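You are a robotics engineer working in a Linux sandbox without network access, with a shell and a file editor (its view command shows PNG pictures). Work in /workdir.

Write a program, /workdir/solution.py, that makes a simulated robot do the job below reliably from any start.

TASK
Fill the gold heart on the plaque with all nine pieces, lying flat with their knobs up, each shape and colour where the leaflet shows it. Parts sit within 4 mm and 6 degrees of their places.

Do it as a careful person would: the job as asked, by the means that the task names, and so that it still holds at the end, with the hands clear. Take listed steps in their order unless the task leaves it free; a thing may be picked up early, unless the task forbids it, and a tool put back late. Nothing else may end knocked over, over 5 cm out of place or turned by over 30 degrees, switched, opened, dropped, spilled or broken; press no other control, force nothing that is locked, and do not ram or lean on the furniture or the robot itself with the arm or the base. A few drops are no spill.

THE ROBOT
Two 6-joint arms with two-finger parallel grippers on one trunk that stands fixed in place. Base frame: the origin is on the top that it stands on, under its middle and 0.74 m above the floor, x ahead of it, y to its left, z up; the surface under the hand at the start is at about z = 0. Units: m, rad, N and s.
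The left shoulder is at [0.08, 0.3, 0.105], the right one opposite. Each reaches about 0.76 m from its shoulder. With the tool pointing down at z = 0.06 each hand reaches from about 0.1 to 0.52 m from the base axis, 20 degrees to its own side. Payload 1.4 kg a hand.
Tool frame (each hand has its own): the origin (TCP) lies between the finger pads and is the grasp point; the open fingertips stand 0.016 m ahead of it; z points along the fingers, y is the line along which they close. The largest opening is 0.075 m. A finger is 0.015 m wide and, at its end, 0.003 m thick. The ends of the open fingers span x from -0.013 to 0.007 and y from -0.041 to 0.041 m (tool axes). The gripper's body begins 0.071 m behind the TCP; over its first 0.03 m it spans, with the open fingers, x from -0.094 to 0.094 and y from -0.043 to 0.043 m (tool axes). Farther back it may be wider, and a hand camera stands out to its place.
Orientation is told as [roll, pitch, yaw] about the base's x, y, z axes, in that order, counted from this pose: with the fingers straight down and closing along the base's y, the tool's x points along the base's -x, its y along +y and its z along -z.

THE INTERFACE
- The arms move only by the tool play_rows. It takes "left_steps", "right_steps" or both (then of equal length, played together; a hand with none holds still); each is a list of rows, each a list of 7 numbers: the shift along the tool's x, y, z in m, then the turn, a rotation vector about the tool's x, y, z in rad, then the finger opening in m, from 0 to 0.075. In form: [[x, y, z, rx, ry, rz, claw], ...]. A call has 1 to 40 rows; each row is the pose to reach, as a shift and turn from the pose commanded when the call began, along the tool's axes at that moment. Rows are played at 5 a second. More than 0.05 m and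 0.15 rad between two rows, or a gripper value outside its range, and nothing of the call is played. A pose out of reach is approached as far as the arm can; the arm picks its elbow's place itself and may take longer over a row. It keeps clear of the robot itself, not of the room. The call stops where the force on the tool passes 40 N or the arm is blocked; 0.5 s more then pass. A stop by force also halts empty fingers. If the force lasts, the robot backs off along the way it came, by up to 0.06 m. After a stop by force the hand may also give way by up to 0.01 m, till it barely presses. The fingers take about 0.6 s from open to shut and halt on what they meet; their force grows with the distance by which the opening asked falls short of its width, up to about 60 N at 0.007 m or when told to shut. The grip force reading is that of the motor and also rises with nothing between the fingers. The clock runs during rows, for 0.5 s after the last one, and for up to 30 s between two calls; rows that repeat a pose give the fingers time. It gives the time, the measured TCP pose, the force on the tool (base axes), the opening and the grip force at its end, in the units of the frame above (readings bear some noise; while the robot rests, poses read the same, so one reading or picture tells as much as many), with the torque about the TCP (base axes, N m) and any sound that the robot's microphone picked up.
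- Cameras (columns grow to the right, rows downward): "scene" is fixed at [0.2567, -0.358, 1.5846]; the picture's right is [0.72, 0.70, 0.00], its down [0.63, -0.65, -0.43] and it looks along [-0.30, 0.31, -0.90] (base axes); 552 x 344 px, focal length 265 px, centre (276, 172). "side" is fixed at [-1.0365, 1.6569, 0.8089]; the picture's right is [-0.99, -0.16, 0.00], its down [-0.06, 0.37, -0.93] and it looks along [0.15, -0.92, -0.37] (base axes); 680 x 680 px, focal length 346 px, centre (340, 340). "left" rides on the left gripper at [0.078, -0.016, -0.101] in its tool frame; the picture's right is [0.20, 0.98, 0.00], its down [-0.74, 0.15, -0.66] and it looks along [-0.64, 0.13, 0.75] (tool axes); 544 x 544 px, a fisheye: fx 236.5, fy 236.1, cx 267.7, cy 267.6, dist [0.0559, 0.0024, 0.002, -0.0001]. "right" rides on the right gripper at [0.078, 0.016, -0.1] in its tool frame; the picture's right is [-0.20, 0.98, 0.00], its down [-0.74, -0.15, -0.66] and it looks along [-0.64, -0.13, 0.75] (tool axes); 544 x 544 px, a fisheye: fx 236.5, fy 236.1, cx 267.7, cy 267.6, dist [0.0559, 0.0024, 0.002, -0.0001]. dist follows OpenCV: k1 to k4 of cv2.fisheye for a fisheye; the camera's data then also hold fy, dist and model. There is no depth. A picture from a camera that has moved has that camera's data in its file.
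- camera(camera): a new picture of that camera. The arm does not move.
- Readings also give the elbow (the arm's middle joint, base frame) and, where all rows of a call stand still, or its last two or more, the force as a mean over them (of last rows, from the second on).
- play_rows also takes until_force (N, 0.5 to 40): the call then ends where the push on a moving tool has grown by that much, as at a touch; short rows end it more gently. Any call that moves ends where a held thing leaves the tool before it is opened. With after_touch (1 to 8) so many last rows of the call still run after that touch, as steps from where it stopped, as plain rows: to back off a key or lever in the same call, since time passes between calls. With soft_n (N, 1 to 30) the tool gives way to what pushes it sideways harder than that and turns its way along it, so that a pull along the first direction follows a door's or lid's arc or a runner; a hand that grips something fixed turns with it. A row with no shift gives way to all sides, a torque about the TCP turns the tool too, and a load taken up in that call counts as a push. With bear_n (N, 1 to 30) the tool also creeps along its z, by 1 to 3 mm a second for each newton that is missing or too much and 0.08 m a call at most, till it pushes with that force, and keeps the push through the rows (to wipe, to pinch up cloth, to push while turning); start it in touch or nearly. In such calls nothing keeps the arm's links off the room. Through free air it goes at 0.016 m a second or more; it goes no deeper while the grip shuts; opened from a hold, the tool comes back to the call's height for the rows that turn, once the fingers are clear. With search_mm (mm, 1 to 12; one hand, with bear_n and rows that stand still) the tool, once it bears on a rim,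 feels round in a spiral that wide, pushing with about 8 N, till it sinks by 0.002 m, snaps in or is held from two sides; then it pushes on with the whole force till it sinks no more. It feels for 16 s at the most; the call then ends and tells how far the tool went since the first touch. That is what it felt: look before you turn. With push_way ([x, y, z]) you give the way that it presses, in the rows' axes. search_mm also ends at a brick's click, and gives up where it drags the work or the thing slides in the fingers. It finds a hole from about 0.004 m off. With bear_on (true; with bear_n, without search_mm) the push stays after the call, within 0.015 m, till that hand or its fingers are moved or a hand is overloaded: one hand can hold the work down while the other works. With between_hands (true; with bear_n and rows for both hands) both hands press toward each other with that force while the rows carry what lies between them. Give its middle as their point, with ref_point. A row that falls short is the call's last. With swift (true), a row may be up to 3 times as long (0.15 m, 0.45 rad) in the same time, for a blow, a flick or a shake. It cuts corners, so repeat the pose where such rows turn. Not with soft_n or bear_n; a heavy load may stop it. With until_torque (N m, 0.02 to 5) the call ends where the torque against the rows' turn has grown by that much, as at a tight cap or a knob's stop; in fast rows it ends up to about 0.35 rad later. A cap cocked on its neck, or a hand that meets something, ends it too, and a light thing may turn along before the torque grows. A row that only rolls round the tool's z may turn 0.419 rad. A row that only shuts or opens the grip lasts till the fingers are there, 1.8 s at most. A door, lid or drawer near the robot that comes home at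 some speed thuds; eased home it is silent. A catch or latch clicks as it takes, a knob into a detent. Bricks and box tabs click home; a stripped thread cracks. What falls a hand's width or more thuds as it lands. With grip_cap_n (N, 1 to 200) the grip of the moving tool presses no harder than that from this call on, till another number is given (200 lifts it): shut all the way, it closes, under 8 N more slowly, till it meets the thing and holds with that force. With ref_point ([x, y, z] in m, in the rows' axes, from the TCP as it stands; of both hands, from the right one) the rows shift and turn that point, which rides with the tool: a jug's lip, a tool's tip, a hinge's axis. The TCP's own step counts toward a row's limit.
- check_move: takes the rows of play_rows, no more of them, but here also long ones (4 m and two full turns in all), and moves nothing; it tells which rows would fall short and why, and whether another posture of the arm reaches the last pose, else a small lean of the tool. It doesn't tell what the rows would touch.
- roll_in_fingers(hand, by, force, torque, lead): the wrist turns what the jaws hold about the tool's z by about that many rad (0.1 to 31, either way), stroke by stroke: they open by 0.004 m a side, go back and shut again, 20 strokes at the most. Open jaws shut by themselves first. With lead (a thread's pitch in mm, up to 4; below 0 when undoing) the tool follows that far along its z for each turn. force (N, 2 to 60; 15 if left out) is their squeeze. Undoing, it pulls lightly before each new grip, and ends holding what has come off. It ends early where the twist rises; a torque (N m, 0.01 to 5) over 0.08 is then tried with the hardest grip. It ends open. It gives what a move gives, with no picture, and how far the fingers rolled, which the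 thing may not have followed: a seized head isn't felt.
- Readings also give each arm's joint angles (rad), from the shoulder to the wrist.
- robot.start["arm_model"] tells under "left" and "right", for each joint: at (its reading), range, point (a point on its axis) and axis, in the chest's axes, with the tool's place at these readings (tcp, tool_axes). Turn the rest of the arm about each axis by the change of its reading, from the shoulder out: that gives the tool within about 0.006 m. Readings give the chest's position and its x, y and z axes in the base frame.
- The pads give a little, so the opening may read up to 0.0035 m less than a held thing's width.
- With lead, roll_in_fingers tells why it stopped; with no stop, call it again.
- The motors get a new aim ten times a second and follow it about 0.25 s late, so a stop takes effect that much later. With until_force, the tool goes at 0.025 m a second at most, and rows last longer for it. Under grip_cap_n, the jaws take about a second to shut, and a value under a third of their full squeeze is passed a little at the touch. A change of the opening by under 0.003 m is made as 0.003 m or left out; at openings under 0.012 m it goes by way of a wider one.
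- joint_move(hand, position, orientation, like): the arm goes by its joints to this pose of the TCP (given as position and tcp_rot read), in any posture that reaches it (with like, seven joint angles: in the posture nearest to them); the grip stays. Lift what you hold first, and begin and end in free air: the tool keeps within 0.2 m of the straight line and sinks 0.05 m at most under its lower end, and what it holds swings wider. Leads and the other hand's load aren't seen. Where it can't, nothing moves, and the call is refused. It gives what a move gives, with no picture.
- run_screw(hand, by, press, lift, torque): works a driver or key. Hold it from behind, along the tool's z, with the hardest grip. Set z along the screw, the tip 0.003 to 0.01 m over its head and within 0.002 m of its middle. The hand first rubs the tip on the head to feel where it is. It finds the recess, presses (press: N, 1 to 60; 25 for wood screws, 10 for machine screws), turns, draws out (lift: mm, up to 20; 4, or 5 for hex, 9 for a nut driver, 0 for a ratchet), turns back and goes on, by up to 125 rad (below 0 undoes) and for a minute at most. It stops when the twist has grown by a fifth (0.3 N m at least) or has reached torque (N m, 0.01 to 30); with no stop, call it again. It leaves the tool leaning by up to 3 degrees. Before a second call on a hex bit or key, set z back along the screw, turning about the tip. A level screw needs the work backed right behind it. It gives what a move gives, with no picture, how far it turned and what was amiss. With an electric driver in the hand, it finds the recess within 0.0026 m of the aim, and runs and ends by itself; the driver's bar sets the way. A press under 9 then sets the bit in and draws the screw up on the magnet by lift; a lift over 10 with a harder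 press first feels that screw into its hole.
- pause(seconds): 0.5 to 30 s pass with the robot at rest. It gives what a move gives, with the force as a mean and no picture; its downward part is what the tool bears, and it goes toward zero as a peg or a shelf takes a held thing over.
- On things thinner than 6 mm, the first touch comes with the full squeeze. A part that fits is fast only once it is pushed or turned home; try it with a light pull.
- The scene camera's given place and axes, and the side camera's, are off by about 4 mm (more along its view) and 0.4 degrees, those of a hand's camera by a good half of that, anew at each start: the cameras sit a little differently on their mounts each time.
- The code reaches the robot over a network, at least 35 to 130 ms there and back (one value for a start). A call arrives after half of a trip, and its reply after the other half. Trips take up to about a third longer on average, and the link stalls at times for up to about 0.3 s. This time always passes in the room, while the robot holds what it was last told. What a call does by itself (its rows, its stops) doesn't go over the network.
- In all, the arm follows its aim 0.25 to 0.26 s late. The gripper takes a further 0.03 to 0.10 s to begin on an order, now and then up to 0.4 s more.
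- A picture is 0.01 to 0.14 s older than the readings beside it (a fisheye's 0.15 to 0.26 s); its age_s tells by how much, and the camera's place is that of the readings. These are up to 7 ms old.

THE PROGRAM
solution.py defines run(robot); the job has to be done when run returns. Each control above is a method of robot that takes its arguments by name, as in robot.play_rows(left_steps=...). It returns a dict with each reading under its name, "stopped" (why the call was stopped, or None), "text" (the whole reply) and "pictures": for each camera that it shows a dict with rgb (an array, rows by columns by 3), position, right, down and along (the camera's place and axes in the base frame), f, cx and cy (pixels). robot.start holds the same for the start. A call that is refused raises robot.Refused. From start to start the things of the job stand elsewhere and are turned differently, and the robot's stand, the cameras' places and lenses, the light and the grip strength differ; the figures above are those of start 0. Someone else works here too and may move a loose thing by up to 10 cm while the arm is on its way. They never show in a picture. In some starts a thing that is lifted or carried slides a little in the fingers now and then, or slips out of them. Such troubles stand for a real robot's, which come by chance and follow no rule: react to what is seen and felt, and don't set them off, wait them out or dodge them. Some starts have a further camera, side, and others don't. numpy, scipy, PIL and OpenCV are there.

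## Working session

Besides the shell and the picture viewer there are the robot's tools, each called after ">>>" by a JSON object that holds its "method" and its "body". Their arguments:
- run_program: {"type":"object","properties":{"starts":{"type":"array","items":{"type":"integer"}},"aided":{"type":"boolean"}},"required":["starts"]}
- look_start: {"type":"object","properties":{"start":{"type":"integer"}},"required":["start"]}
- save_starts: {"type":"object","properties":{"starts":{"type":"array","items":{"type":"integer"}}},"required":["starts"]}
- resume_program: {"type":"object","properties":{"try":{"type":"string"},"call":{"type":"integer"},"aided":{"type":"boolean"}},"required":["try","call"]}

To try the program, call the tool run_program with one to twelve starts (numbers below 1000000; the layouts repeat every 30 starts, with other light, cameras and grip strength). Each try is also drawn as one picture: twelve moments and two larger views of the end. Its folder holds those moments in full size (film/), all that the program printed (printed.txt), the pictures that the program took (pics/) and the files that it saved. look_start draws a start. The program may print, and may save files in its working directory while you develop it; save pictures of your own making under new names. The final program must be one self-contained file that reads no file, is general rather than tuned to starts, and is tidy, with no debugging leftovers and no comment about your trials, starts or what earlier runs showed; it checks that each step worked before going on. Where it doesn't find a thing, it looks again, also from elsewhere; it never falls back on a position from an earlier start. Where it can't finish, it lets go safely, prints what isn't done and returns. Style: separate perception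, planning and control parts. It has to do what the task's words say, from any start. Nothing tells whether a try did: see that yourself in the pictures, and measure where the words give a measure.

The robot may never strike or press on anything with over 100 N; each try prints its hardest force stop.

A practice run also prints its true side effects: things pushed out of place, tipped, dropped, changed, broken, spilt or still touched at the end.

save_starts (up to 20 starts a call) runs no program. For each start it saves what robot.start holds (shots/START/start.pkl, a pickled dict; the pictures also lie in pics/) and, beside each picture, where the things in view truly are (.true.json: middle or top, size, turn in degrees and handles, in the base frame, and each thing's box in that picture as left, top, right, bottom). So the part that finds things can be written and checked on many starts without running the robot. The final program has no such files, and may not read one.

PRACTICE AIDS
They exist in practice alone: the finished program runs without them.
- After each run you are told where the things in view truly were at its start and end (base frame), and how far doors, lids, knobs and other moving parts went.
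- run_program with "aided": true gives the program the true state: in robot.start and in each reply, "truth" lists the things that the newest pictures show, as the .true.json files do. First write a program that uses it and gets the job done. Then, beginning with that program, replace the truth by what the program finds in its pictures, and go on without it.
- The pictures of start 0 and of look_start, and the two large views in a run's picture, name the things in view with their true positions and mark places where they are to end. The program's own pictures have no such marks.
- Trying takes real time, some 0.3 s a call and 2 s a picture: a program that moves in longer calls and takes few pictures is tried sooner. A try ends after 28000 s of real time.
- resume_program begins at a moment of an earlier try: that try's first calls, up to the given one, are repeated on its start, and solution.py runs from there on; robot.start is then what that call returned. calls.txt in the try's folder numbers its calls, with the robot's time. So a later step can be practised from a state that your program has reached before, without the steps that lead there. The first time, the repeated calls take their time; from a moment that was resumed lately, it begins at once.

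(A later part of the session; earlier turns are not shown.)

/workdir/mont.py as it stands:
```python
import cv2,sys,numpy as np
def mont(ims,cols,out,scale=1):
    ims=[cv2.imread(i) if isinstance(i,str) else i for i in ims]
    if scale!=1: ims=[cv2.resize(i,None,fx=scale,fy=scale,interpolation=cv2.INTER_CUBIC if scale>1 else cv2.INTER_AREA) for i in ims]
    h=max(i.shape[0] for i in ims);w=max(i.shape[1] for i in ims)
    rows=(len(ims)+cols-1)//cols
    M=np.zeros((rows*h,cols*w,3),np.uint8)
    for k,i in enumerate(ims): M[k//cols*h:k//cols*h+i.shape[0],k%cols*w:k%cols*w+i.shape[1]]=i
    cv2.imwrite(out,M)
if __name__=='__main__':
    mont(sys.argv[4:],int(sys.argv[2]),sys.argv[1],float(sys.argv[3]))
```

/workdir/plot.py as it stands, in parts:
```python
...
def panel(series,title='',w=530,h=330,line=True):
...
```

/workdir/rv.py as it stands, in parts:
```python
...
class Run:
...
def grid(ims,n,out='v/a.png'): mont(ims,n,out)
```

```bash
cd /workdir; grep -vE "flat|held" runs/013_start17/printed.txt | sed -n 1,400p | cut -c1-130 | awk 'NR<=40 || (NR>=120 && NR<=260)'
```

```text
[35 p16 113s] ===== teal square left spot None cost 2.25
[38 p17 126s] pick change [ -1.6  -8.2   5.1   0.    0.  -21.1] 0.96 0.96
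[40 p18 131s] grasp miss [1.8 3.4 0.9] 0.94 0.67
[47 p21 142s]    crossing [  2.6   0.9   0.6  17.4 -16.7  -1.4] above 5.55
[48 p21 144s]    crossing [ 0.8 -0.2  0.1  0.9 -2.5 -7.7] above -2.15
[49 p21 146s]    crossing [-0.5  0.3 -0.1 -6.1  3.4  4.6] above -2.49
[50 p21 148s]    crossing [-0.2  0.9 -0.   1.5  0.1  3.6] above 1.09
[51 p21 150s]    crossing [-1.  -0.8 -0.1 -0.3  1.6 -3.9] above 3.1
[52 p22 150s]    crossing [-0.9 -0.5 -0.1  2.2  2.7 -3.1] above 2.96
[53 p22 152s]    crossing [ 0.9  0.4  0.3  0.4 -2.2  4.5] above 6.2
[54 p23 152s]    crossing [ 0.7  0.3  0.3 -0.7 -2.   3.9] above 6.21
[55 p23 155s] dipped [ -3.6  -1.1  12.9 -11.6 176.5   5.3]
[55 p23 155s] NOT SEATED 0
[60 p25 161s]    crossing [  3.8   0.7   0.9  13.3 -10.4   7.5] above 10.05
[61 p25 163s]    crossing [-2.1 -1.3 -0.1  0.1 -0.   1.4] above 10.02
[62 p25 165s]    crossing [-0.2  0.9  0.   1.  -0.1 -7.6] above 3.29
[63 p26 165s]    crossing [-0.   1.2  0.1  0.7  2.5 -9. ] above 2.96
[64 p26 167s]    crossing [-1.1 -0.4 -0.1 -1.1  4.3 -2.6] above 6.46
[65 p27 167s]    crossing [-1.4 -0.4 -0.1 -0.1  3.7 -2.1] above 6.7
[66 p27 170s] dipped [ -7.2  -1.1   8.3  -1.8 176.7  -0.9]
[66 p27 170s] NOT SEATED 1
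[71 p29 176s]    crossing [  1.9   0.9   0.7  -6.8 -10.6  -2.2] above 8.64
[72 p29 179s]    crossing [0.1 0.4 0.3 2.7 4.  2.5] above 6.93
[73 p30 179s]    crossing [-0.3 -1.   0.2  2.4  3.3  4.8] above 7.06
[74 p30 181s] dipped [ -6.6  -2.    2.8  -4.2 163.    6. ]
[75 p30 184s] pushed [  1.5   0.4   6.4   5.4 182.2   5.4]
[76 p30 190s] levelled [-1.  -2.2  1.2  9.3  5.4 -1. ]
[77 p31 190s] down [-0.3 -0.8  1.6  6.5  6.4 -2.4] 1.78
[83 p33 199s] ===== orange long piece right spot None cost 5.57
[86 p34 210s] pick change [  -1.    -0.9    2.5   65.6 -125.8    0.9] 0.81 0.83
[88 p35 219s] grasp miss [ 2.1  6.3 -0.6] 0.92 0.68
[90 p36 224s] grasp miss [-1.2 -1.6  0.9] 0.98 0.71
[97 p39 239s]    crossing [-0.1  2.6 -0.2 11.1 13.2  5. ] above 6.41
[98 p39 241s]    crossing [ 1.1 -0.3 -0.2 -0.6  3.2  1.6] above 10.16
[99 p40 241s]    crossing [ 1.7  0.5 -0.1  1.2  3.7  2. ] above 10.42
[100 p40 243s]    crossing [ 0.6  0.6 -0.2  0.6  2.7  6.5] above 9.33
[101 p41 243s]    crossing [ 0.5  0.3 -0.2  0.3  1.3  5.5] above 9.23
[102 p41 246s] dipped [ -5.1   0.8   3.    8.5 175.1   4.2]
[103 p41 248s] pushed [  0.5  -1.    3.    4.5 174.1  -1.2]
[104 p41 253s] levelled [3.1 1.1 0.8 1.5 4.1 2.4]
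[303 p117 631s]    crossing [ 2.4  2.7  0.5 10.6  3.8  4.8] above -2.62
[304 p117 633s]    crossing [-0.9 -0.1 -0.3  4.1  3.3 -0.8] above 5.66
[305 p118 633s]    crossing [-1.2 -0.2 -0.4  3.7  5.  -1.4] above 6.3
[306 p118 636s] dipped [-10.2  -0.7   9.1  -2.5 174.4  -4.2]
[306 p118 636s] NOT SEATED 0
[311 p120 642s]    crossing [ 2.7  1.1  0.3 24.2  5.9 -0.9] above 6.81
[312 p120 644s]    crossing [-0.5  0.9 -0.1  0.4  1.4 -1.2] above -1.08
[313 p120 646s]    crossing [-0.1  0.  -0.2  0.1  1.3 -3.4] above 5.45
[314 p121 646s]    crossing [ 0.5 -0.1 -0.1 -1.2  1.8 -1.9] above 5.35
[315 p121 648s] dipped [-11.2  -0.2   8.2  -4.3 172.3  -2.1]
[315 p121 648s] NOT SEATED 1
[320 p123 655s]    crossing [ -0.2   0.9   0.4  -2.1 -16.5   1.6] above 13.37
[321 p123 657s] dipped [ -6.2   1.    6.9  -3.2 153.3   1.9]
[321 p123 657s] NOT SEATED 2
[326 p125 666s]    crossing [ 0.4 -1.1  0.  -7.1 11.1  1.2] above 1.17
[327 p125 668s]    crossing [ 0.4 -1.4 -0.1  2.3  0.6 -5.5] above 5.22
[328 p125 670s]    crossing [-0.6 -1.6 -0.2 -4.7  1.  -3.7] above 3.95
[329 p125 672s]    crossing [ 1.5 -0.3  0.1  3.2 -2.4  2.8] above 3.62
[330 p125 674s]    crossing [ 0.3 -0.5 -0.2  3.4  0.2 -4.3] above 6.76
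[331 p126 674s]    crossing [-0.  -0.5 -0.3  0.9  1.4 -5.5] above 8.1
[332 p126 676s] dipped [ -7.5   0.4   6.3  -2.7 172.3  -3.7]
[332 p126 676s] NOT SEATED 3
[337 p128 683s]    crossing [ 4.6  2.2  0.6 16.2  6.3  9.6] above 8.14
[338 p128 685s]    crossing [ 2.4  0.4  0.2 -2.2  1.6  4. ] above 7.17
[339 p128 687s]    crossing [-0.1  0.2 -0.2  1.7 -0.9 -0. ] above 5.47
[340 p129 687s]    crossing [-0.5 -0.2 -0.2  1.  -0.3 -1.3] above 6.04
[341 p129 690s] dipped [-12.7   0.5   4.1   7.2 172.3  -0.7]
[342 p129 693s] pushed [  4.9   0.1   4.6   6.  171.4  -4.5]
[343 p129 697s] levelled [ 4.4 -0.6  1.7 -5.6 -1.4  1.6]
[344 p130 697s] down [ 1.3 -3.7  0.9  0.8  4.6  0.5] 0.99
[363 p138 733s] NOT CONFIRMED pink wedge
[366 p139 743s] ===== pink wedge right spot None cost 0.69
[368 p140 747s] pick change [  1.3  -0.2   0.5   0.    0.  -15.7] 0.86 0.77
[370 p141 750s] grasp miss [-0.9 -0.1  0.5] 0.93 0.61
[377 p144 759s]    crossing [ 2.1  1.7  0.4 13.5  5.8  6.1] above -1.33
[378 p144 761s]    crossing [-0.  -1.4 -0.  -5.2  3.7  0.1] above 0.83
[379 p144 763s]    crossing [-0.1 -0.3 -0.1  2.8 -5.6 -1.8] above 4.63
[380 p145 763s]    crossing [-0.1 -0.1 -0.1  3.1 -5.5 -1.6] above 5.16
[381 p145 765s] dipped [ -9.2  -0.1   6.8   3.3 166.3  -3. ]
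[381 p145 765s] NOT SEATED 0
[386 p147 772s]    crossing [ 2.5  1.8  0.4 19.8  6.   5.3] above 3.94
[387 p147 774s]    crossing [-0.2  0.5 -0.   0.2 -6.9 -1.7] above -1.99
[388 p147 776s]    crossing [-2.3 -0.1 -0.4 -0.3  4.4  0.3] above 2.37
[389 p147 778s]    crossing [-1.2 -0.1 -0.3 -1.8  4.9 -1.6] above 4.68
[390 p148 778s]    crossing [-2.5 -0.5 -0.5 -2.6  6.2 -4.1] above 4.86
[391 p148 780s]    crossing [ 0.1  1.  -0.1  6.  -2.8  0.8] above 7.23
[392 p149 780s]    crossing [ 1.   1.1  0.   5.3 -3.4  3.7] above 7.27
[393 p149 782s] dipped [-10.5   1.2   8.2   2.5 165.8   4. ]
[393 p149 782s] NOT SEATED 1
[398 p151 789s]    crossing [ -0.    0.2   0.5  -4.  -16.2  -0.8] above 15.22
[399 p151 792s] dipped [ -5.8   0.2   4.5  -3.3 147.3   1.4]
[400 p151 796s] pushed [  2.   -1.1   3.6  -0.9 184.8   2.9]
[401 p151 801s] levelled [-0.9 -1.9  0.5  4.2  1.6 -6.6]
[402 p152 801s] down [ -1.2  -0.7   1.    0.5   1.5 -11. ] 1.03
[410 p155 814s] ===== green wedge left spot None cost 3.88
[413 p156 824s] pick change [-0.4  2.3  1.3  0.   0.   4.8] 0.96 0.86
[415 p157 827s] grasp miss [-3.1  1.5 -0.5] 0.98 0.67
[417 p158 830s] grasp miss [-1.5  0.3  0.6] 0.98 0.67
[424 p161 841s]    crossing [ 0.5 -1.7  0.2 16.1 -3.2  1.6] above 11.51
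[425 p161 843s]    crossing [-0.3  0.6 -0.1 -4.2  0.4 -0.5] above -2.73
[426 p161 845s]    crossing [ 0.9  0.1  0.2  2.1  1.2 -2. ] above 0.6
[427 p161 847s]    crossing [ 0.   0.7  0.1  3.3 -1.3 -0.7] above 3.37
[428 p162 847s]    crossing [ 0.9  0.3  0.2  4.8 -1.2  0.2] above 3.02
[429 p162 850s] dipped [ -6.8  -0.9   9.7   0.5 172.2   3. ]
[429 p162 850s] NOT SEATED 0
[434 p164 856s]    crossing [ 3.6 -0.5  0.8 18.3 -6.   9.3] above 13.41
[435 p164 858s]    crossing [-0.1  0.8  0.  -2.9  1.2  4.3] above 2.02
[436 p164 860s]    crossing [-0.3 -0.6  0.   1.5 -1.9 -7.4] above 5.79
[437 p165 860s]    crossing [-0.4 -0.3 -0.   2.5  0.7 -8.7] above 5.42
[438 p165 863s] dipped [-12.3  -0.9  10.4  -4.4 174.3 -11.1]
[438 p165 863s] NOT SEATED 1
[443 p167 869s]    crossing [ 4.2  2.   0.8 -3.9 -6.6 -3.2] above 7.03
[444 p167 871s]    crossing [ 2.2  1.5  0.5  3.9  2.7 -0.5] above 10.48
[445 p167 873s]    crossing [ 0.9 -0.   0.2 -3.7  2.1 -2.2] above 3.65
[446 p168 873s]    crossing [ 0.3 -0.6  0.1 -4.   2.4 -0.1] above 3.61
[447 p168 876s] dipped [ -6.6  -1.2   8.1  -1.9 173.3   1.4]
[447 p168 876s] NOT SEATED 2
[452 p170 883s]    crossing [ 5.  -0.7  1.  20.7 -6.2 12.3] above 8.08
[453 p170 885s]    crossing [ 2.4 -1.9  0.5 -2.2  0.8  6.4] above 5.64
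[454 p170 887s]    crossing [-0.1  0.4  0.  -3.1 -0.2 -0.4] above 5.49
[455 p171 887s]    crossing [-0.4  0.7 -0.  -0.4  2.7 -0.2] above 5.35
[456 p171 889s] dipped [-12.5   1.1   5.9   3.  172.9  -0.7]
[457 p171 892s] pushed [  3.3   0.1   3.2  -1.8 178.9  -4.6]
[458 p171 896s] levelled [ 2.5  0.1  0.5 -6.9 10.9 -3. ]
[459 p172 896s] down [-0.9 -2.1  0.9 14.6  6.9 -4. ] 1.29
All nine pieces lie in the heart.
[466 p174 912s] zeros [array([-25.8,   1.3, -11.1, -37.5, -18.7, -55.5]), array([-14.4,   4.6,  -7.4,  17.8,  44.1, -23.5])] real 
```

```bash
cd /workdir; cat > q.py <<'EOF'
from rv import *
r=Run(sys.argv[1]);a,b=int(sys.argv[2]),int(sys.argv[3])
for m in r.log['moves']:
    if a<=m['call']<=b:
        p=m['path']
        print(m['call'],m['side'][0],len(p),'q',np.round(p[-1]*57.3),'move',(p[-1]-m['start'])*1e3,'end-cmd',(m['end']-m['command'])*1e3,'err',(m['end']-p[-1])*1e3,'lagS',m['lag'][1]*1e3,'lagE',m['lag'][2]*1e3)
EOF
python3 q.py 013_start17 44 77; python3 q.py 013_start17 420 458
```

```text
44 l 15 q [-31.  36.  51.  76.   9.   1.] move [ -395.6  1119.8 -1201.5  -187.3   393.5  1197.1] end-cmd [  6.4 -24.8  27.6 -15.3 -12.7 -10. ] err [ 5.8  6.8  2.3 -4.8 -1.3  6.3] lagS [-16.2  15.4] lagE [ 7.7 17.6]
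46 l 7 q [-32.  37.  55.  71.   9.   0.] move [-16.1   8.1  75.1 -85.5   5.5  -8.1] end-cmd [  0.7 -16.6 -14.9  13.9  -7.5   2.7] err [ 1.5  8.4 -6.2  8.3 -5.9  3.7] lagS [-12.3  12.7] lagE [ 9.3 18.1]
48 l 5 q [-32.  37.  57.  69.   9.   0.] move [ -1.5 -20.1  34.5 -39.2   3.8  -7.7] end-cmd [  6.8  -6.6 -15.1  15.9   9.5  15.6] err [ 0.8 18.4 -0.6  2.3  0.6  8.9] lagS [-12.3  12.7] lagE [ 6.2 20.7]
49 l 5 q [-32.  37.  57.  69.   9.   0.] move [ -0.8 -18.4   0.6  -2.3  -0.6  -8.9] end-cmd [ 5.4 -0.6 -1.   1.9  7.5  8.5] err [ -1.2  10.9  13.9 -13.1  -2.   -6.5] lagS [-2.8  8.8] lagE [ 6.  20.9]
50 l 5 q [-32.  37.  57.  69.   9.   0.] move [  1.2 -10.9 -13.9  13.1   2.    6.5] end-cmd [ 5.   3.2 -6.2  9.   8.   6.9] err [-0.9  9.7  1.6  0.7 -0.3 -4.3] lagS [1.5 8. ] lagE [10.8 18.7]
51 l 5 q [-32.  37.  57.  69.   9.   0.] move [ 0.9 -9.7 -1.6 -0.7  0.3  4.3] end-cmd [  4.9   6.9 -13.    9.7  10.   11.9] err [-0.6 10.  -5.9  1.1  1.9  2.7] lagS [4.9 8. ] lagE [11.4 18.5]
53 l 5 q [-32.  36.  57.  69.   9.   0.] move [ -0.2 -11.1   7.4  -3.4  -4.2  -2.3] end-cmd [ 6.1 -1.6 -8.3 10.8  6.5  7.5] err [ 0.8 -1.7  1.3  1.7 -2.4 -2.9] lagS [8.1 8. ] lagE [ 9.5 19.1]
55 l 6 q [-32.  38.  57.  69.   9.   0.] move [ 0.  21.5  0.   0.   0.   0. ] end-cmd [  1.8 -22.2  11.5  -4.3  -0.4  -0.5] err [  3.6 -21.6   1.5  -1.3   2.2   0.5] lagS [7.6 8.2] lagE [ 9.9 19. ]
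56 l 3 q [-32.  34.  57.  69.   9.   0.] move [  0.  -35.4   0.    0.    0.    0. ] end-cmd [-1.  30.3  7.7 -2.9 -2.3 -0.3] err [ 0.8 14.6 -2.2  0.2  0.3  0.7] lagS [7.6 8.2] lagE [ 9.9 19. ]
57 l 4 q [-31.  37.  50.  76.   9.   1.] move [   4.    24.5 -114.2  125.9    1.5   10.5] end-cmd [ -9.3 -19.8  21.9 -14.5 -13.8 -13.3] err [ -0.2 -19.2  -7.    1.4  -0.7  -2.1] lagS [7.6 8.2] lagE [ 9.9 19. ]
59 l 9 q [-32.  37.  55.  71.   9.   0.] move [ -6.2  31.4  88.5 -96.3   0.4  -8.6] end-cmd [ -0.3 -24.7  -1.2   6.9  -3.4  -0.7] err [ 1.  -9.9  9.3 -3.2 -1.1  0.7] lagS [-3.3 11.5] lagE [ 6.2 16.7]
61 l 5 q [-32.  37.  57.  69.   9.   0.] move [ -5.9  -1.1  19.5 -27.2   1.5  -1.4] end-cmd [  3.1 -13.2 -20.9  14.8   6.7   4.9] err [ -2.5   1.6 -17.8   7.3  -1.2  -3.7] lagS [-3.3 11.5] lagE [10.9 13.9]
62 l 5 q [-32.  37.  57.  69.   9.   0.] move [ 2.5 -1.6 17.8 -7.3  1.2  3.7] end-cmd [  2.3 -10.7  -8.   10.5   8.9  11.8] err [-1.3  2.9  4.7 -1.   2.   6.1] lagS [-2.4 11.2] lagE [ 4.4 17.1]
64 l 5 q [-32.  37.  56.  69.   9.   0.] move [  0.5   0.2 -11.2   5.3  -4.5  -7.4] end-cmd [  2.5 -13.3 -10.3   7.7  11.5   9.9] err [-0.4 -1.2  0.1 -3.3  3.5  0.9] lagS [-1.3 10.8] lagE [ 6.  16.4]
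66 l 6 q [-32.  38.  56.  69.   9.   0.] move [ 0.  22.5  0.   0.   0.   0. ] end-cmd [ -0.9 -22.4   5.1  -2.3   0.9  -0.8] err [ 2.8 -9.8 -0.9  0.4  2.2  0.8] lagS [-1.7 11. ] lagE [ 6.1 16.4]
67 l 3 q [-32.  35.  56.  69.   9.   0.] move [  0.  -35.2   0.    0.    0.    0. ] end-cmd [-2.  29.6  7.8 -4.4 -1.3 -1.8] err [ 1.7 20.2  1.7 -1.8 -0.1 -0.3] lagS [-1.7 11. ] lagE [ 6.1 16.4]
68 l 7 q [-37.  33.  57.  70.  -6.  -1.] move [ -97.   -68.3   10.9   24.7 -264.7  -14.4] end-cmd [  5.8  31.8 -20.   16.2  16.1  11.5] err [ 3.1 22.5 -9.7  6.7  6.5  2.1] lagS [-1.7 11. ] lagE [ 6.1 16.4]
70 l 7 q [-37.  34.  60.  66.  -6.  -0.] move [  7.4   4.1  64.7 -89.   -2.    5.6] end-cmd [ -2.5 -14.3 -12.    9.7   1.4  -3.1] err [-0.8 -4.   6.1 -5.1 -1.4 -3.1] lagS [10.2 20.4] lagE [ 0.2 18.2]
72 l 5 q [-37.  34.  62.  64.  -6.  -0.] move [  4.   -3.9  18.7 -22.1   0.9   2.9] end-cmd [  4.3 -17.6  -6.    4.   13.8   8.4] err [-0.8 -7.4  7.9 -7.3 -0.9 -2.7] lagS [10.2 20.4] lagE [ 3.3 17.3]
74 l 6 q [-37.  35.  62.  64.  -6.  -0.] move [ 0.  23.3  0.   0.   0.   0. ] end-cmd [ -0.7 -10.7   1.6  -0.3   2.2  -2.2] err [ 1.6  5.7 -5.1  4.1  0.1 -0.4] lagS [ 6.5 22.9] lagE [ 6.7 16.3]
75 l 11 q [-38.  32.  66.  62.  -6.  -1.] move [-20.9 -48.8  75.  -32.5  -6.5 -13.1] end-cmd [  9.1  30.6 -21.3   4.5  11.7   9.8] err [  4.6   1.2 -11.8  -2.9  -2.4   0.7] lagS [ 6.5 22.9] lagE [ 6.7 16.3]
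76 l 22 q [-35.  43.  50.  75.  -0.   0.] move [  52.7  184.8 -271.9  239.4  111.1   22.7] end-cmd [ -9.2 -20.8  13.8   7.3  -4.8 -13. ] err [-0.  -4.4 -9.1  4.   5.  -0.4] lagS [ 6.5 22.9] lagE [ 6.7 16.3]
421 l 17 q [-45.  36.  53.  69.  -2. -26.] move [ -388.4   409.5  -589.6    -2.8  -381.9 -1389.6] end-cmd [  6.4 -19.7  16.8 -13.5   8.6  11.5] err [ 0.2 -6.6 -5.2  4.2 13.3 14.2] lagS [ 0.3 13.4] lagE [10.2 11.7]
423 l 8 q [-46.  37.  56.  64.  -2. -27.] move [-19.4  29.2  65.6 -89.7 -18.4 -28.8] end-cmd [  1.  -16.  -20.9  15.4   4.7   8.3] err [  4.1   3.3 -16.9   5.4   6.8   6.4] lagS [-3.9 15.4] lagE [ 6.6 10.6]
425 l 5 q [-46.  36.  58.  62.  -2. -27.] move [ -3.8 -14.4  47.  -37.3  -4.8  -3.3] end-cmd [ 4.6 -7.9 -7.9  5.6  6.1  9.7] err [-1.7 11.4 12.3 -9.5 -2.  -1.2] lagS [-3.9 15.4] lagE [-1.9 18.2]
426 l 5 q [-46.  36.  58.  62.  -2. -27.] move [  1.7 -11.4 -12.3   9.5   2.    1.2] end-cmd [  7.6  -0.4 -11.2   9.8  10.3  13.7] err [ 2.6 10.4  1.   0.8  3.7  3.7] lagS [ 2.4 13.2] lagE [ 3.2 15.4]
427 l 5 q [-46.  36.  58.  62.  -2. -27.] move [ -2.6 -10.4  -1.   -0.8  -3.7  -3.7] end-cmd [  6.1   1.1 -14.4  14.3   8.9  12.8] err [-0.3  6.5 -2.7  5.   0.4  0.9] lagS [ 6.5 11.8] lagE [ 3.5 15.3]
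429 l 6 q [-46.  37.  58.  63.  -2. -27.] move [ 0.  13.6  0.   0.   0.   0. ] end-cmd [  0.9 -13.8  -0.1   0.4   0.2   2.7] err [  4.4 -11.2  -2.8   1.8   2.    0. ] lagS [ 8.6 11.1] lagE [ 2.7 15.6]
430 l 3 q [-46.  35.  58.  63.  -2. -27.] move [  0.  -33.3   0.    0.    0.    0. ] end-cmd [-2.1 26.4  6.2 -4.5 -2.5  0.4] err [ 1.4  6.6  3.4 -3.1 -0.8 -2.3] lagS [ 8.6 11.1] lagE [ 2.7 15.6]
431 l 4 q [-45.  36.  52.  69.  -2. -26.] move [  10.    16.9 -105.6  120.1    3.5   16.9] end-cmd [ -3.6 -13.9  23.6 -14.9 -12.3 -11. ] err [  9.7 -11.3   5.2  -0.5  -0.1  -4. ] lagS [ 8.6 11.1] lagE [ 2.7 15.6]
433 l 9 q [-46.  37.  56.  64.  -2. -27.] move [-25.3  26.8  65.8 -87.5  -2.7 -15.6] end-cmd [  5.2 -17.1 -19.3  15.8   0.2   2.2] err [ 3.1 -6.3 -7.6  4.4  1.3  0.3] lagS [ 2.3 13.1] lagE [ 5.5 17.2]
435 l 5 q [-46.  36.  58.  62.  -2. -27.] move [ -8.1  -5.5  40.  -39.5  -2.5  -1.2] end-cmd [ 5.9 -8.1 -8.1  8.8  6.6  6.7] err [-0.9  2.7  9.5 -6.1 -2.1 -5.3] lagS [ 2.3 13.1] lagE [ 1.9 19.5]
436 l 5 q [-46.  36.  58.  62.  -2. -27.] move [ 0.9 -2.7 -9.5  6.1  2.1  5.3] end-cmd [  5.7  -4.8 -18.1  14.3   8.5  15. ] err [-0.3  4.1 -6.3  3.2  1.5  7.3] lagS [ 3.8 12.6] lagE [ 5.9 17.7]
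438 l 6 q [-46.  38.  57.  62.  -2. -27.] move [ 0.  18.5  0.   0.   0.   0. ] end-cmd [  1.8 -21.3   4.4  -1.8  -0.4   2.5] err [  1.  -14.6   0.8  -0.7   2.1   1.9] lagS [ 5.4 12.1] lagE [ 3.6 18.6]
439 l 3 q [-46.  35.  57.  62.  -2. -27.] move [  0.  -33.1   0.    0.    0.    0. ] end-cmd [ 2.6 30.1  4.1 -2.  -1.7 -0.5] err [ 1.8 12.6  0.4 -1.   0.7 -1.1] lagS [ 5.4 12.1] lagE [ 3.6 18.6]
440 l 7 q [-52.  33.  59.  63. -19. -25.] move [-101.4  -47.5   28.2    2.7 -308.9   19.4] end-cmd [  7.9  34.1 -24.1  20.   19.1  -4.7] err [ 2.  16.6 -9.1  7.3 11.3  5.8] lagS [ 5.4 12.1] lagE [ 3.6 18.6]
442 l 7 q [-51.  34.  63.  57. -19. -25.] move [ 11.6   0.2  76.3 -99.1  -2.6   7.7] end-cmd [ -2.9  -5.8 -14.7  11.3   2.6  -6.2] err [ -5.1  -1.2   7.6  -7.3  -2.2 -10.5] lagS [14.3 18.9] lagE [-2.  20.3]
444 l 5 q [-51.  34.  64.  56. -19. -25.] move [  8.8  -0.8   7.8 -14.8   1.    7. ] end-cmd [  1.8 -20.   -6.6   6.   15.1   8.9] err [ -5.7 -15.4  10.5  -7.6  -1.8  -4.4] lagS [14.3 18.9] lagE [ 2.  19.1]
445 l 5 q [-51.  34.  64.  56. -19. -25.] move [  5.7  15.4 -10.5   7.6   1.8   4.4] end-cmd [  0.2 -13.9  -9.9  10.5  11.2  10.2] err [-3.1  3.8  1.5  1.  -4.4  0.6] lagS [ 6.4 24.2] lagE [ 6.4 17.8]
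447 l 6 q [-51.  35.  64.  56. -19. -25.] move [ 0.  14.8  0.   0.   0.   0. ] end-cmd [ -0.4 -26.2   8.6  -4.1   2.9   2.4] err [  2.  -10.6   1.7  -0.9   1.1   0.5] lagS [ 7.8 23.5] lagE [ 6.9 17.6]
448 l 3 q [-51.  32.  64.  56. -19. -25.] move [  0.  -33.4   0.    0.    0.    0. ] end-cmd [-1.4 26.   7.5 -3.8  2.5  0.6] err [ 1.  -5.3  0.6 -0.6  0.7 -1.3] lagS [ 7.8 23.5] lagE [ 6.9 17.6]
449 l 7 q [-45.  36.  52.  69.  -2. -26.] move [ 107.8   73.3 -214.6  234.   304.1  -15.9] end-cmd [ -3.9 -19.1  16.6 -11.2 -15.8  10.2] err [ 2.6 -3.4 -8.   5.1 -6.1  0.3] lagS [ 7.8 23.5] lagE [ 6.9 17.6]
451 l 9 q [-46.  37.  56.  64.  -2. -27.] move [-23.4  20.7  77.1 -91.7   3.2 -22.9] end-cmd [  5.1 -14.5 -21.4  19.7   0.9   5.3] err [ 5.6  4.  -8.8  8.6  1.5  2.1] lagS [ 5.6 24.2] lagE [ 2.3 14.9]
453 l 5 q [-46.  36.  58.  62.  -2. -27.] move [-11.3 -18.6  43.7 -43.9  -3.5  -1.5] end-cmd [  8.4 -15.1 -24.5  18.9  12.6   9.5] err [ 6.1  3.5 -4.4  0.4  0.1 -0.7] lagS [ 5.6 24.2] lagE [-2.  18.1]
454 l 5 q [-46.  36.  58.  62.  -2. -27.] move [-6.1 -3.5  4.4 -0.4 -0.1  0.7] end-cmd [  6.4 -19.7 -14.5  12.4  10.8   9.1] err [-1.2 -3.7  8.3 -6.3 -1.8 -0.6] lagS [ 7.6 23.6] lagE [-3.8 19. ]
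456 l 6 q [-47.  37.  58.  62.  -2. -27.] move [ 0.  18.4  0.   0.   0.   0. ] end-cmd [  1.8 -22.6  -1.5   2.9  -0.4   1.5] err [-0.1 -4.6 -0.5  0.9  1.7  0.1] lagS [ 6.1 24. ] lagE [-0.9 17.8]
457 l 11 q [-44.  36.  61.  60.  -1. -25.] move [ 37.6 -26.5  53.6 -30.4  12.4  34.6] end-cmd [ -6.   28.4 -13.7   7.4  -8.3  -8.2] err [-2.7 -1.7  5.  -8.3  7.6 -1.7] lagS [ 6.1 24. ] lagE [-0.9 17.8]
458 l 16 q [-49.  40.  55.  65. -11. -25.] move [ -70.    85.  -113.    96.9 -181.5   -1.3] end-cmd [  7.1 -30.7 -10.6   9.6  19.5   9.6] err [  0.2 -12.8   8.2  -6.1   7.8   0.2] lagS [ 6.1 24. ] lagE [-0.9 17.8]
```

```bash
cd /workdir; cat plot.py | head -30; ls runs; cat > q.py <<'EOF'
from rv import *
D=[]
for n,name in enumerate(['012_start2','012_start10','012_start28','013_start0','013_start2','013_start17','013_start28']):
    r=Run(name)
    for m in r.log['moves']:
        p=m['path'];k=r.kin[m['side']]
        steps=np.diff(np.r_[[m['start']],p],axis=0);ways=np.clip(steps/3e-4,-1,1)
        last=np.abs((steps*np.cumprod((ways*ways[-1]>0)[::-1],0)[::-1]).sum(0))
        if not m['free'] and not (len(p) in(3,4) and steps[-1,1]<0): continue
        for j in range(6):
            if last[j]>0.032 and abs(ways[-1,j])==1: D.append([n,m['side']=='left',j,ways[-1,j],m['end'][j]-m['command'][j],abs(steps[-1,j]),*m['end']])
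D=np.array(D);pickle.dump(D,open('q.pkl','wb'));print(k.links)
q=D[:,6:];a1=q[:,1];a2=a1+q[:,2];a3=a2+q[:,3]
for j in range(6):
    s=D[:,2]==j;w=D[s,3];y=D[s,4]*1e3
    F={1:[np.sin(a1[s]),np.sin(a2[s]),np.sin(a3[s])],2:[np.sin(a2[s]),np.sin(a3[s])],3:[np.sin(a3[s])]}.get(j,[])
    A_=np.array([np.ones(s.sum()),*F,-w,*[-w*f for f in F],-w*D[s,5]]).T
    x=np.linalg.lstsq(A_,y,rcond=None)[0];res=y-A_@x
    print(j,s.sum(),'coef',x,'sd',res.std().round(1),'plain sd',(y-A_[:,[0,1+len(F)]]@np.linalg.lstsq(A_[:,[0,1+len(F)]],y,rcond=None)[0]).std().round(1))
    for n in range(7):
        o=''
        for side in(0,1):
            t=(D[s,0]==n)&(D[s,1]==side)
            o+=f'   +{res[t&(w>0)].mean():5.1f}({res[t&(w>0)].std():.1f},{(t&(w>0)).sum()}) -{res[t&(w<0)].mean():5.1f}({res[t&(w<0)].std():.1f},{(t&(w<0)).sum()})'
        if j in(1,2): print('    ',n,o)
EOF
python3 q.py 2>&1 | grep -v -i warn
```

```text
import cv2,numpy as np
COL=[(200,0,0),(0,140,0),(0,0,220),(0,150,200),(180,0,180),(150,150,0),(0,0,0)]
def panel(series,title='',w=530,h=330,line=True):
    im=np.full((h,w,3),255,np.uint8)
    X=np.concatenate([s[0] for s in series]);Y=np.concatenate([s[1] for s in series])
    x0,x1,y0,y1=X.min(),X.max()+1e-9,Y.min(),Y.max()+1e-9
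    f=lambda x,y:(int(45+(x-x0)/(x1-x0)*(w-55)),int(h-22-(y-y0)/(y1-y0)*(h-45)))
    def ticks(a,b):
        st=10**np.floor(np.log10((b-a)/4));st*=[1,2,2,5,5,5,5,10,10,10][min(9,int((b-a)/4/st)-1)];return np.arange(np.ceil(a/st)*st,b,st)
    for t in ticks(x0,x1): cv2.line(im,f(t,y0),f(t,y1),(225,)*3);cv2.putText(im,f'{t:.4g}',(f(t,y0)[0]-8,h-6),0,0.38,(0,0,0))
    for t in ticks(y0,y1): cv2.line(im,f(x0,t),f(x1,t),(225,)*3);cv2.putText(im,f'{t:.3g}',(2,f(x0,t)[1]+3),0,0.38,(0,0,0))
    for k,(x,y) in enumerate(series):
        P=[f(a,b) for a,b in zip(x,y)]
        if line: cv2.polylines(im,[np.array(P)],False,COL[k%7],1,cv2.LINE_AA)
        for p in P: cv2.circle(im,p,2,COL[k%7],-1)
    cv2.putText(im,title,(50,14),0,0.5,(0,0,0));return im
003_start21
004_start1
005_start24
006_start14
006_start24
006_start28
007_start24
008_start14
008_start24
009_start24
010_start24
011_start28
012_start10
012_start2
012_start28
013_start0
013_start17
013_start2
013_start28
[0.3 0.3 0.1]
0 548 coef [ -0.2   5.1 -16.9] sd 3.2 plain sd 3.2
1 671 coef [ 33.8  -4.4 -30.4   7.6 -15.3  23.4  28.9  -3.7 -72.8] sd 8.9 plain sd 11.2
     0    + -4.5(4.8,14) -  0.3(2.9,35)   +  5.5(6.6,45) -  1.9(2.9,79)
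     1    + -8.5(7.3,5) - -1.0(4.6,10)   +  2.1(4.3,27) - -3.1(5.3,42)
     2    +  1.4(3.5,10) - -1.4(3.9,13)   +-11.6(37.3,24) -  0.9(4.1,28)
     3    + -3.7(9.4,11) - -2.7(3.6,14)   +  1.1(5.5,21) - -0.4(3.4,28)
     4    + -3.1(4.8,4) -  0.9(3.2,11)   + -0.2(6.0,19) - -0.3(2.7,30)
     5    +  1.2(6.3,25) -  1.6(4.3,40)   +  1.4(4.8,17) - -1.0(3.7,29)
     6    + -2.1(4.2,10) - -0.2(3.8,17)   +  2.0(4.2,32) - -0.4(3.9,31)
2 784 coef [-65.6  67.    5.7  10.7   1.5   3.4  34.5] sd 8.2 plain sd 8.3
     0    +  2.7(4.7,23) -  2.5(8.0,20)   + -4.4(5.5,81) - -7.3(7.1,80)
     1    +  6.4(11.2,12) -  8.8(10.1,6)   +  4.0(6.3,39) -  7.6(7.7,46)
     2    +  0.0(7.4,14) - -2.6(6.6,16)   + -2.2(11.2,29) - -0.4(6.6,35)
     3    +  3.2(6.8,14) -  6.4(16.1,14)   +  0.2(4.3,27) -  1.9(9.9,26)
     4    +  3.4(1.6,6) -  1.5(5.9,6)   +  1.9(5.7,31) - -0.7(5.8,27)
     5    + -0.1(5.8,42) -  0.4(8.9,33)   + -2.1(6.6,33) -  1.4(7.6,24)
     6    +  3.0(6.4,17) - -2.0(6.3,14)   +  0.5(4.5,32) -  1.2(5.9,37)
3 709 coef [ 1.7 -1.6  8.7  8.4 32.5] sd 6.2 plain sd 6.4
4 212 coef [-0.2  9.6 79.4] sd 3.3 plain sd 3.4
5 440 coef [ 0.1  9.4 38.6] sd 3.2 plain sd 3.3
```

```bash
cd /workdir; cat > q2.py <<'EOF'
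from rv import *
from plot import panel
D=pickle.load(open('q.pkl','rb'));q=D[:,6:];a1=q[:,1];a2=a1+q[:,2];a3=a2+q[:,3]
lev=0.264*np.sin(a1)+0.25*np.sin(a2)
ims=[]
for j in (1,2):
  for w in(1,-1):
    s=(D[:,2]==j)&(D[:,3]==w)&(np.abs(D[:,4])<0.06)
    ims.append(panel([((lev if j==1 else q[:,2])[s&(D[:,0]==n)],D[s&(D[:,0]==n),4]*1e3) for n in range(7)],f'joint {j} way {w}',w=700,h=450,line=False))
grid(ims,2)
EOF
python3 q2.py
```

```text
(no output)
```

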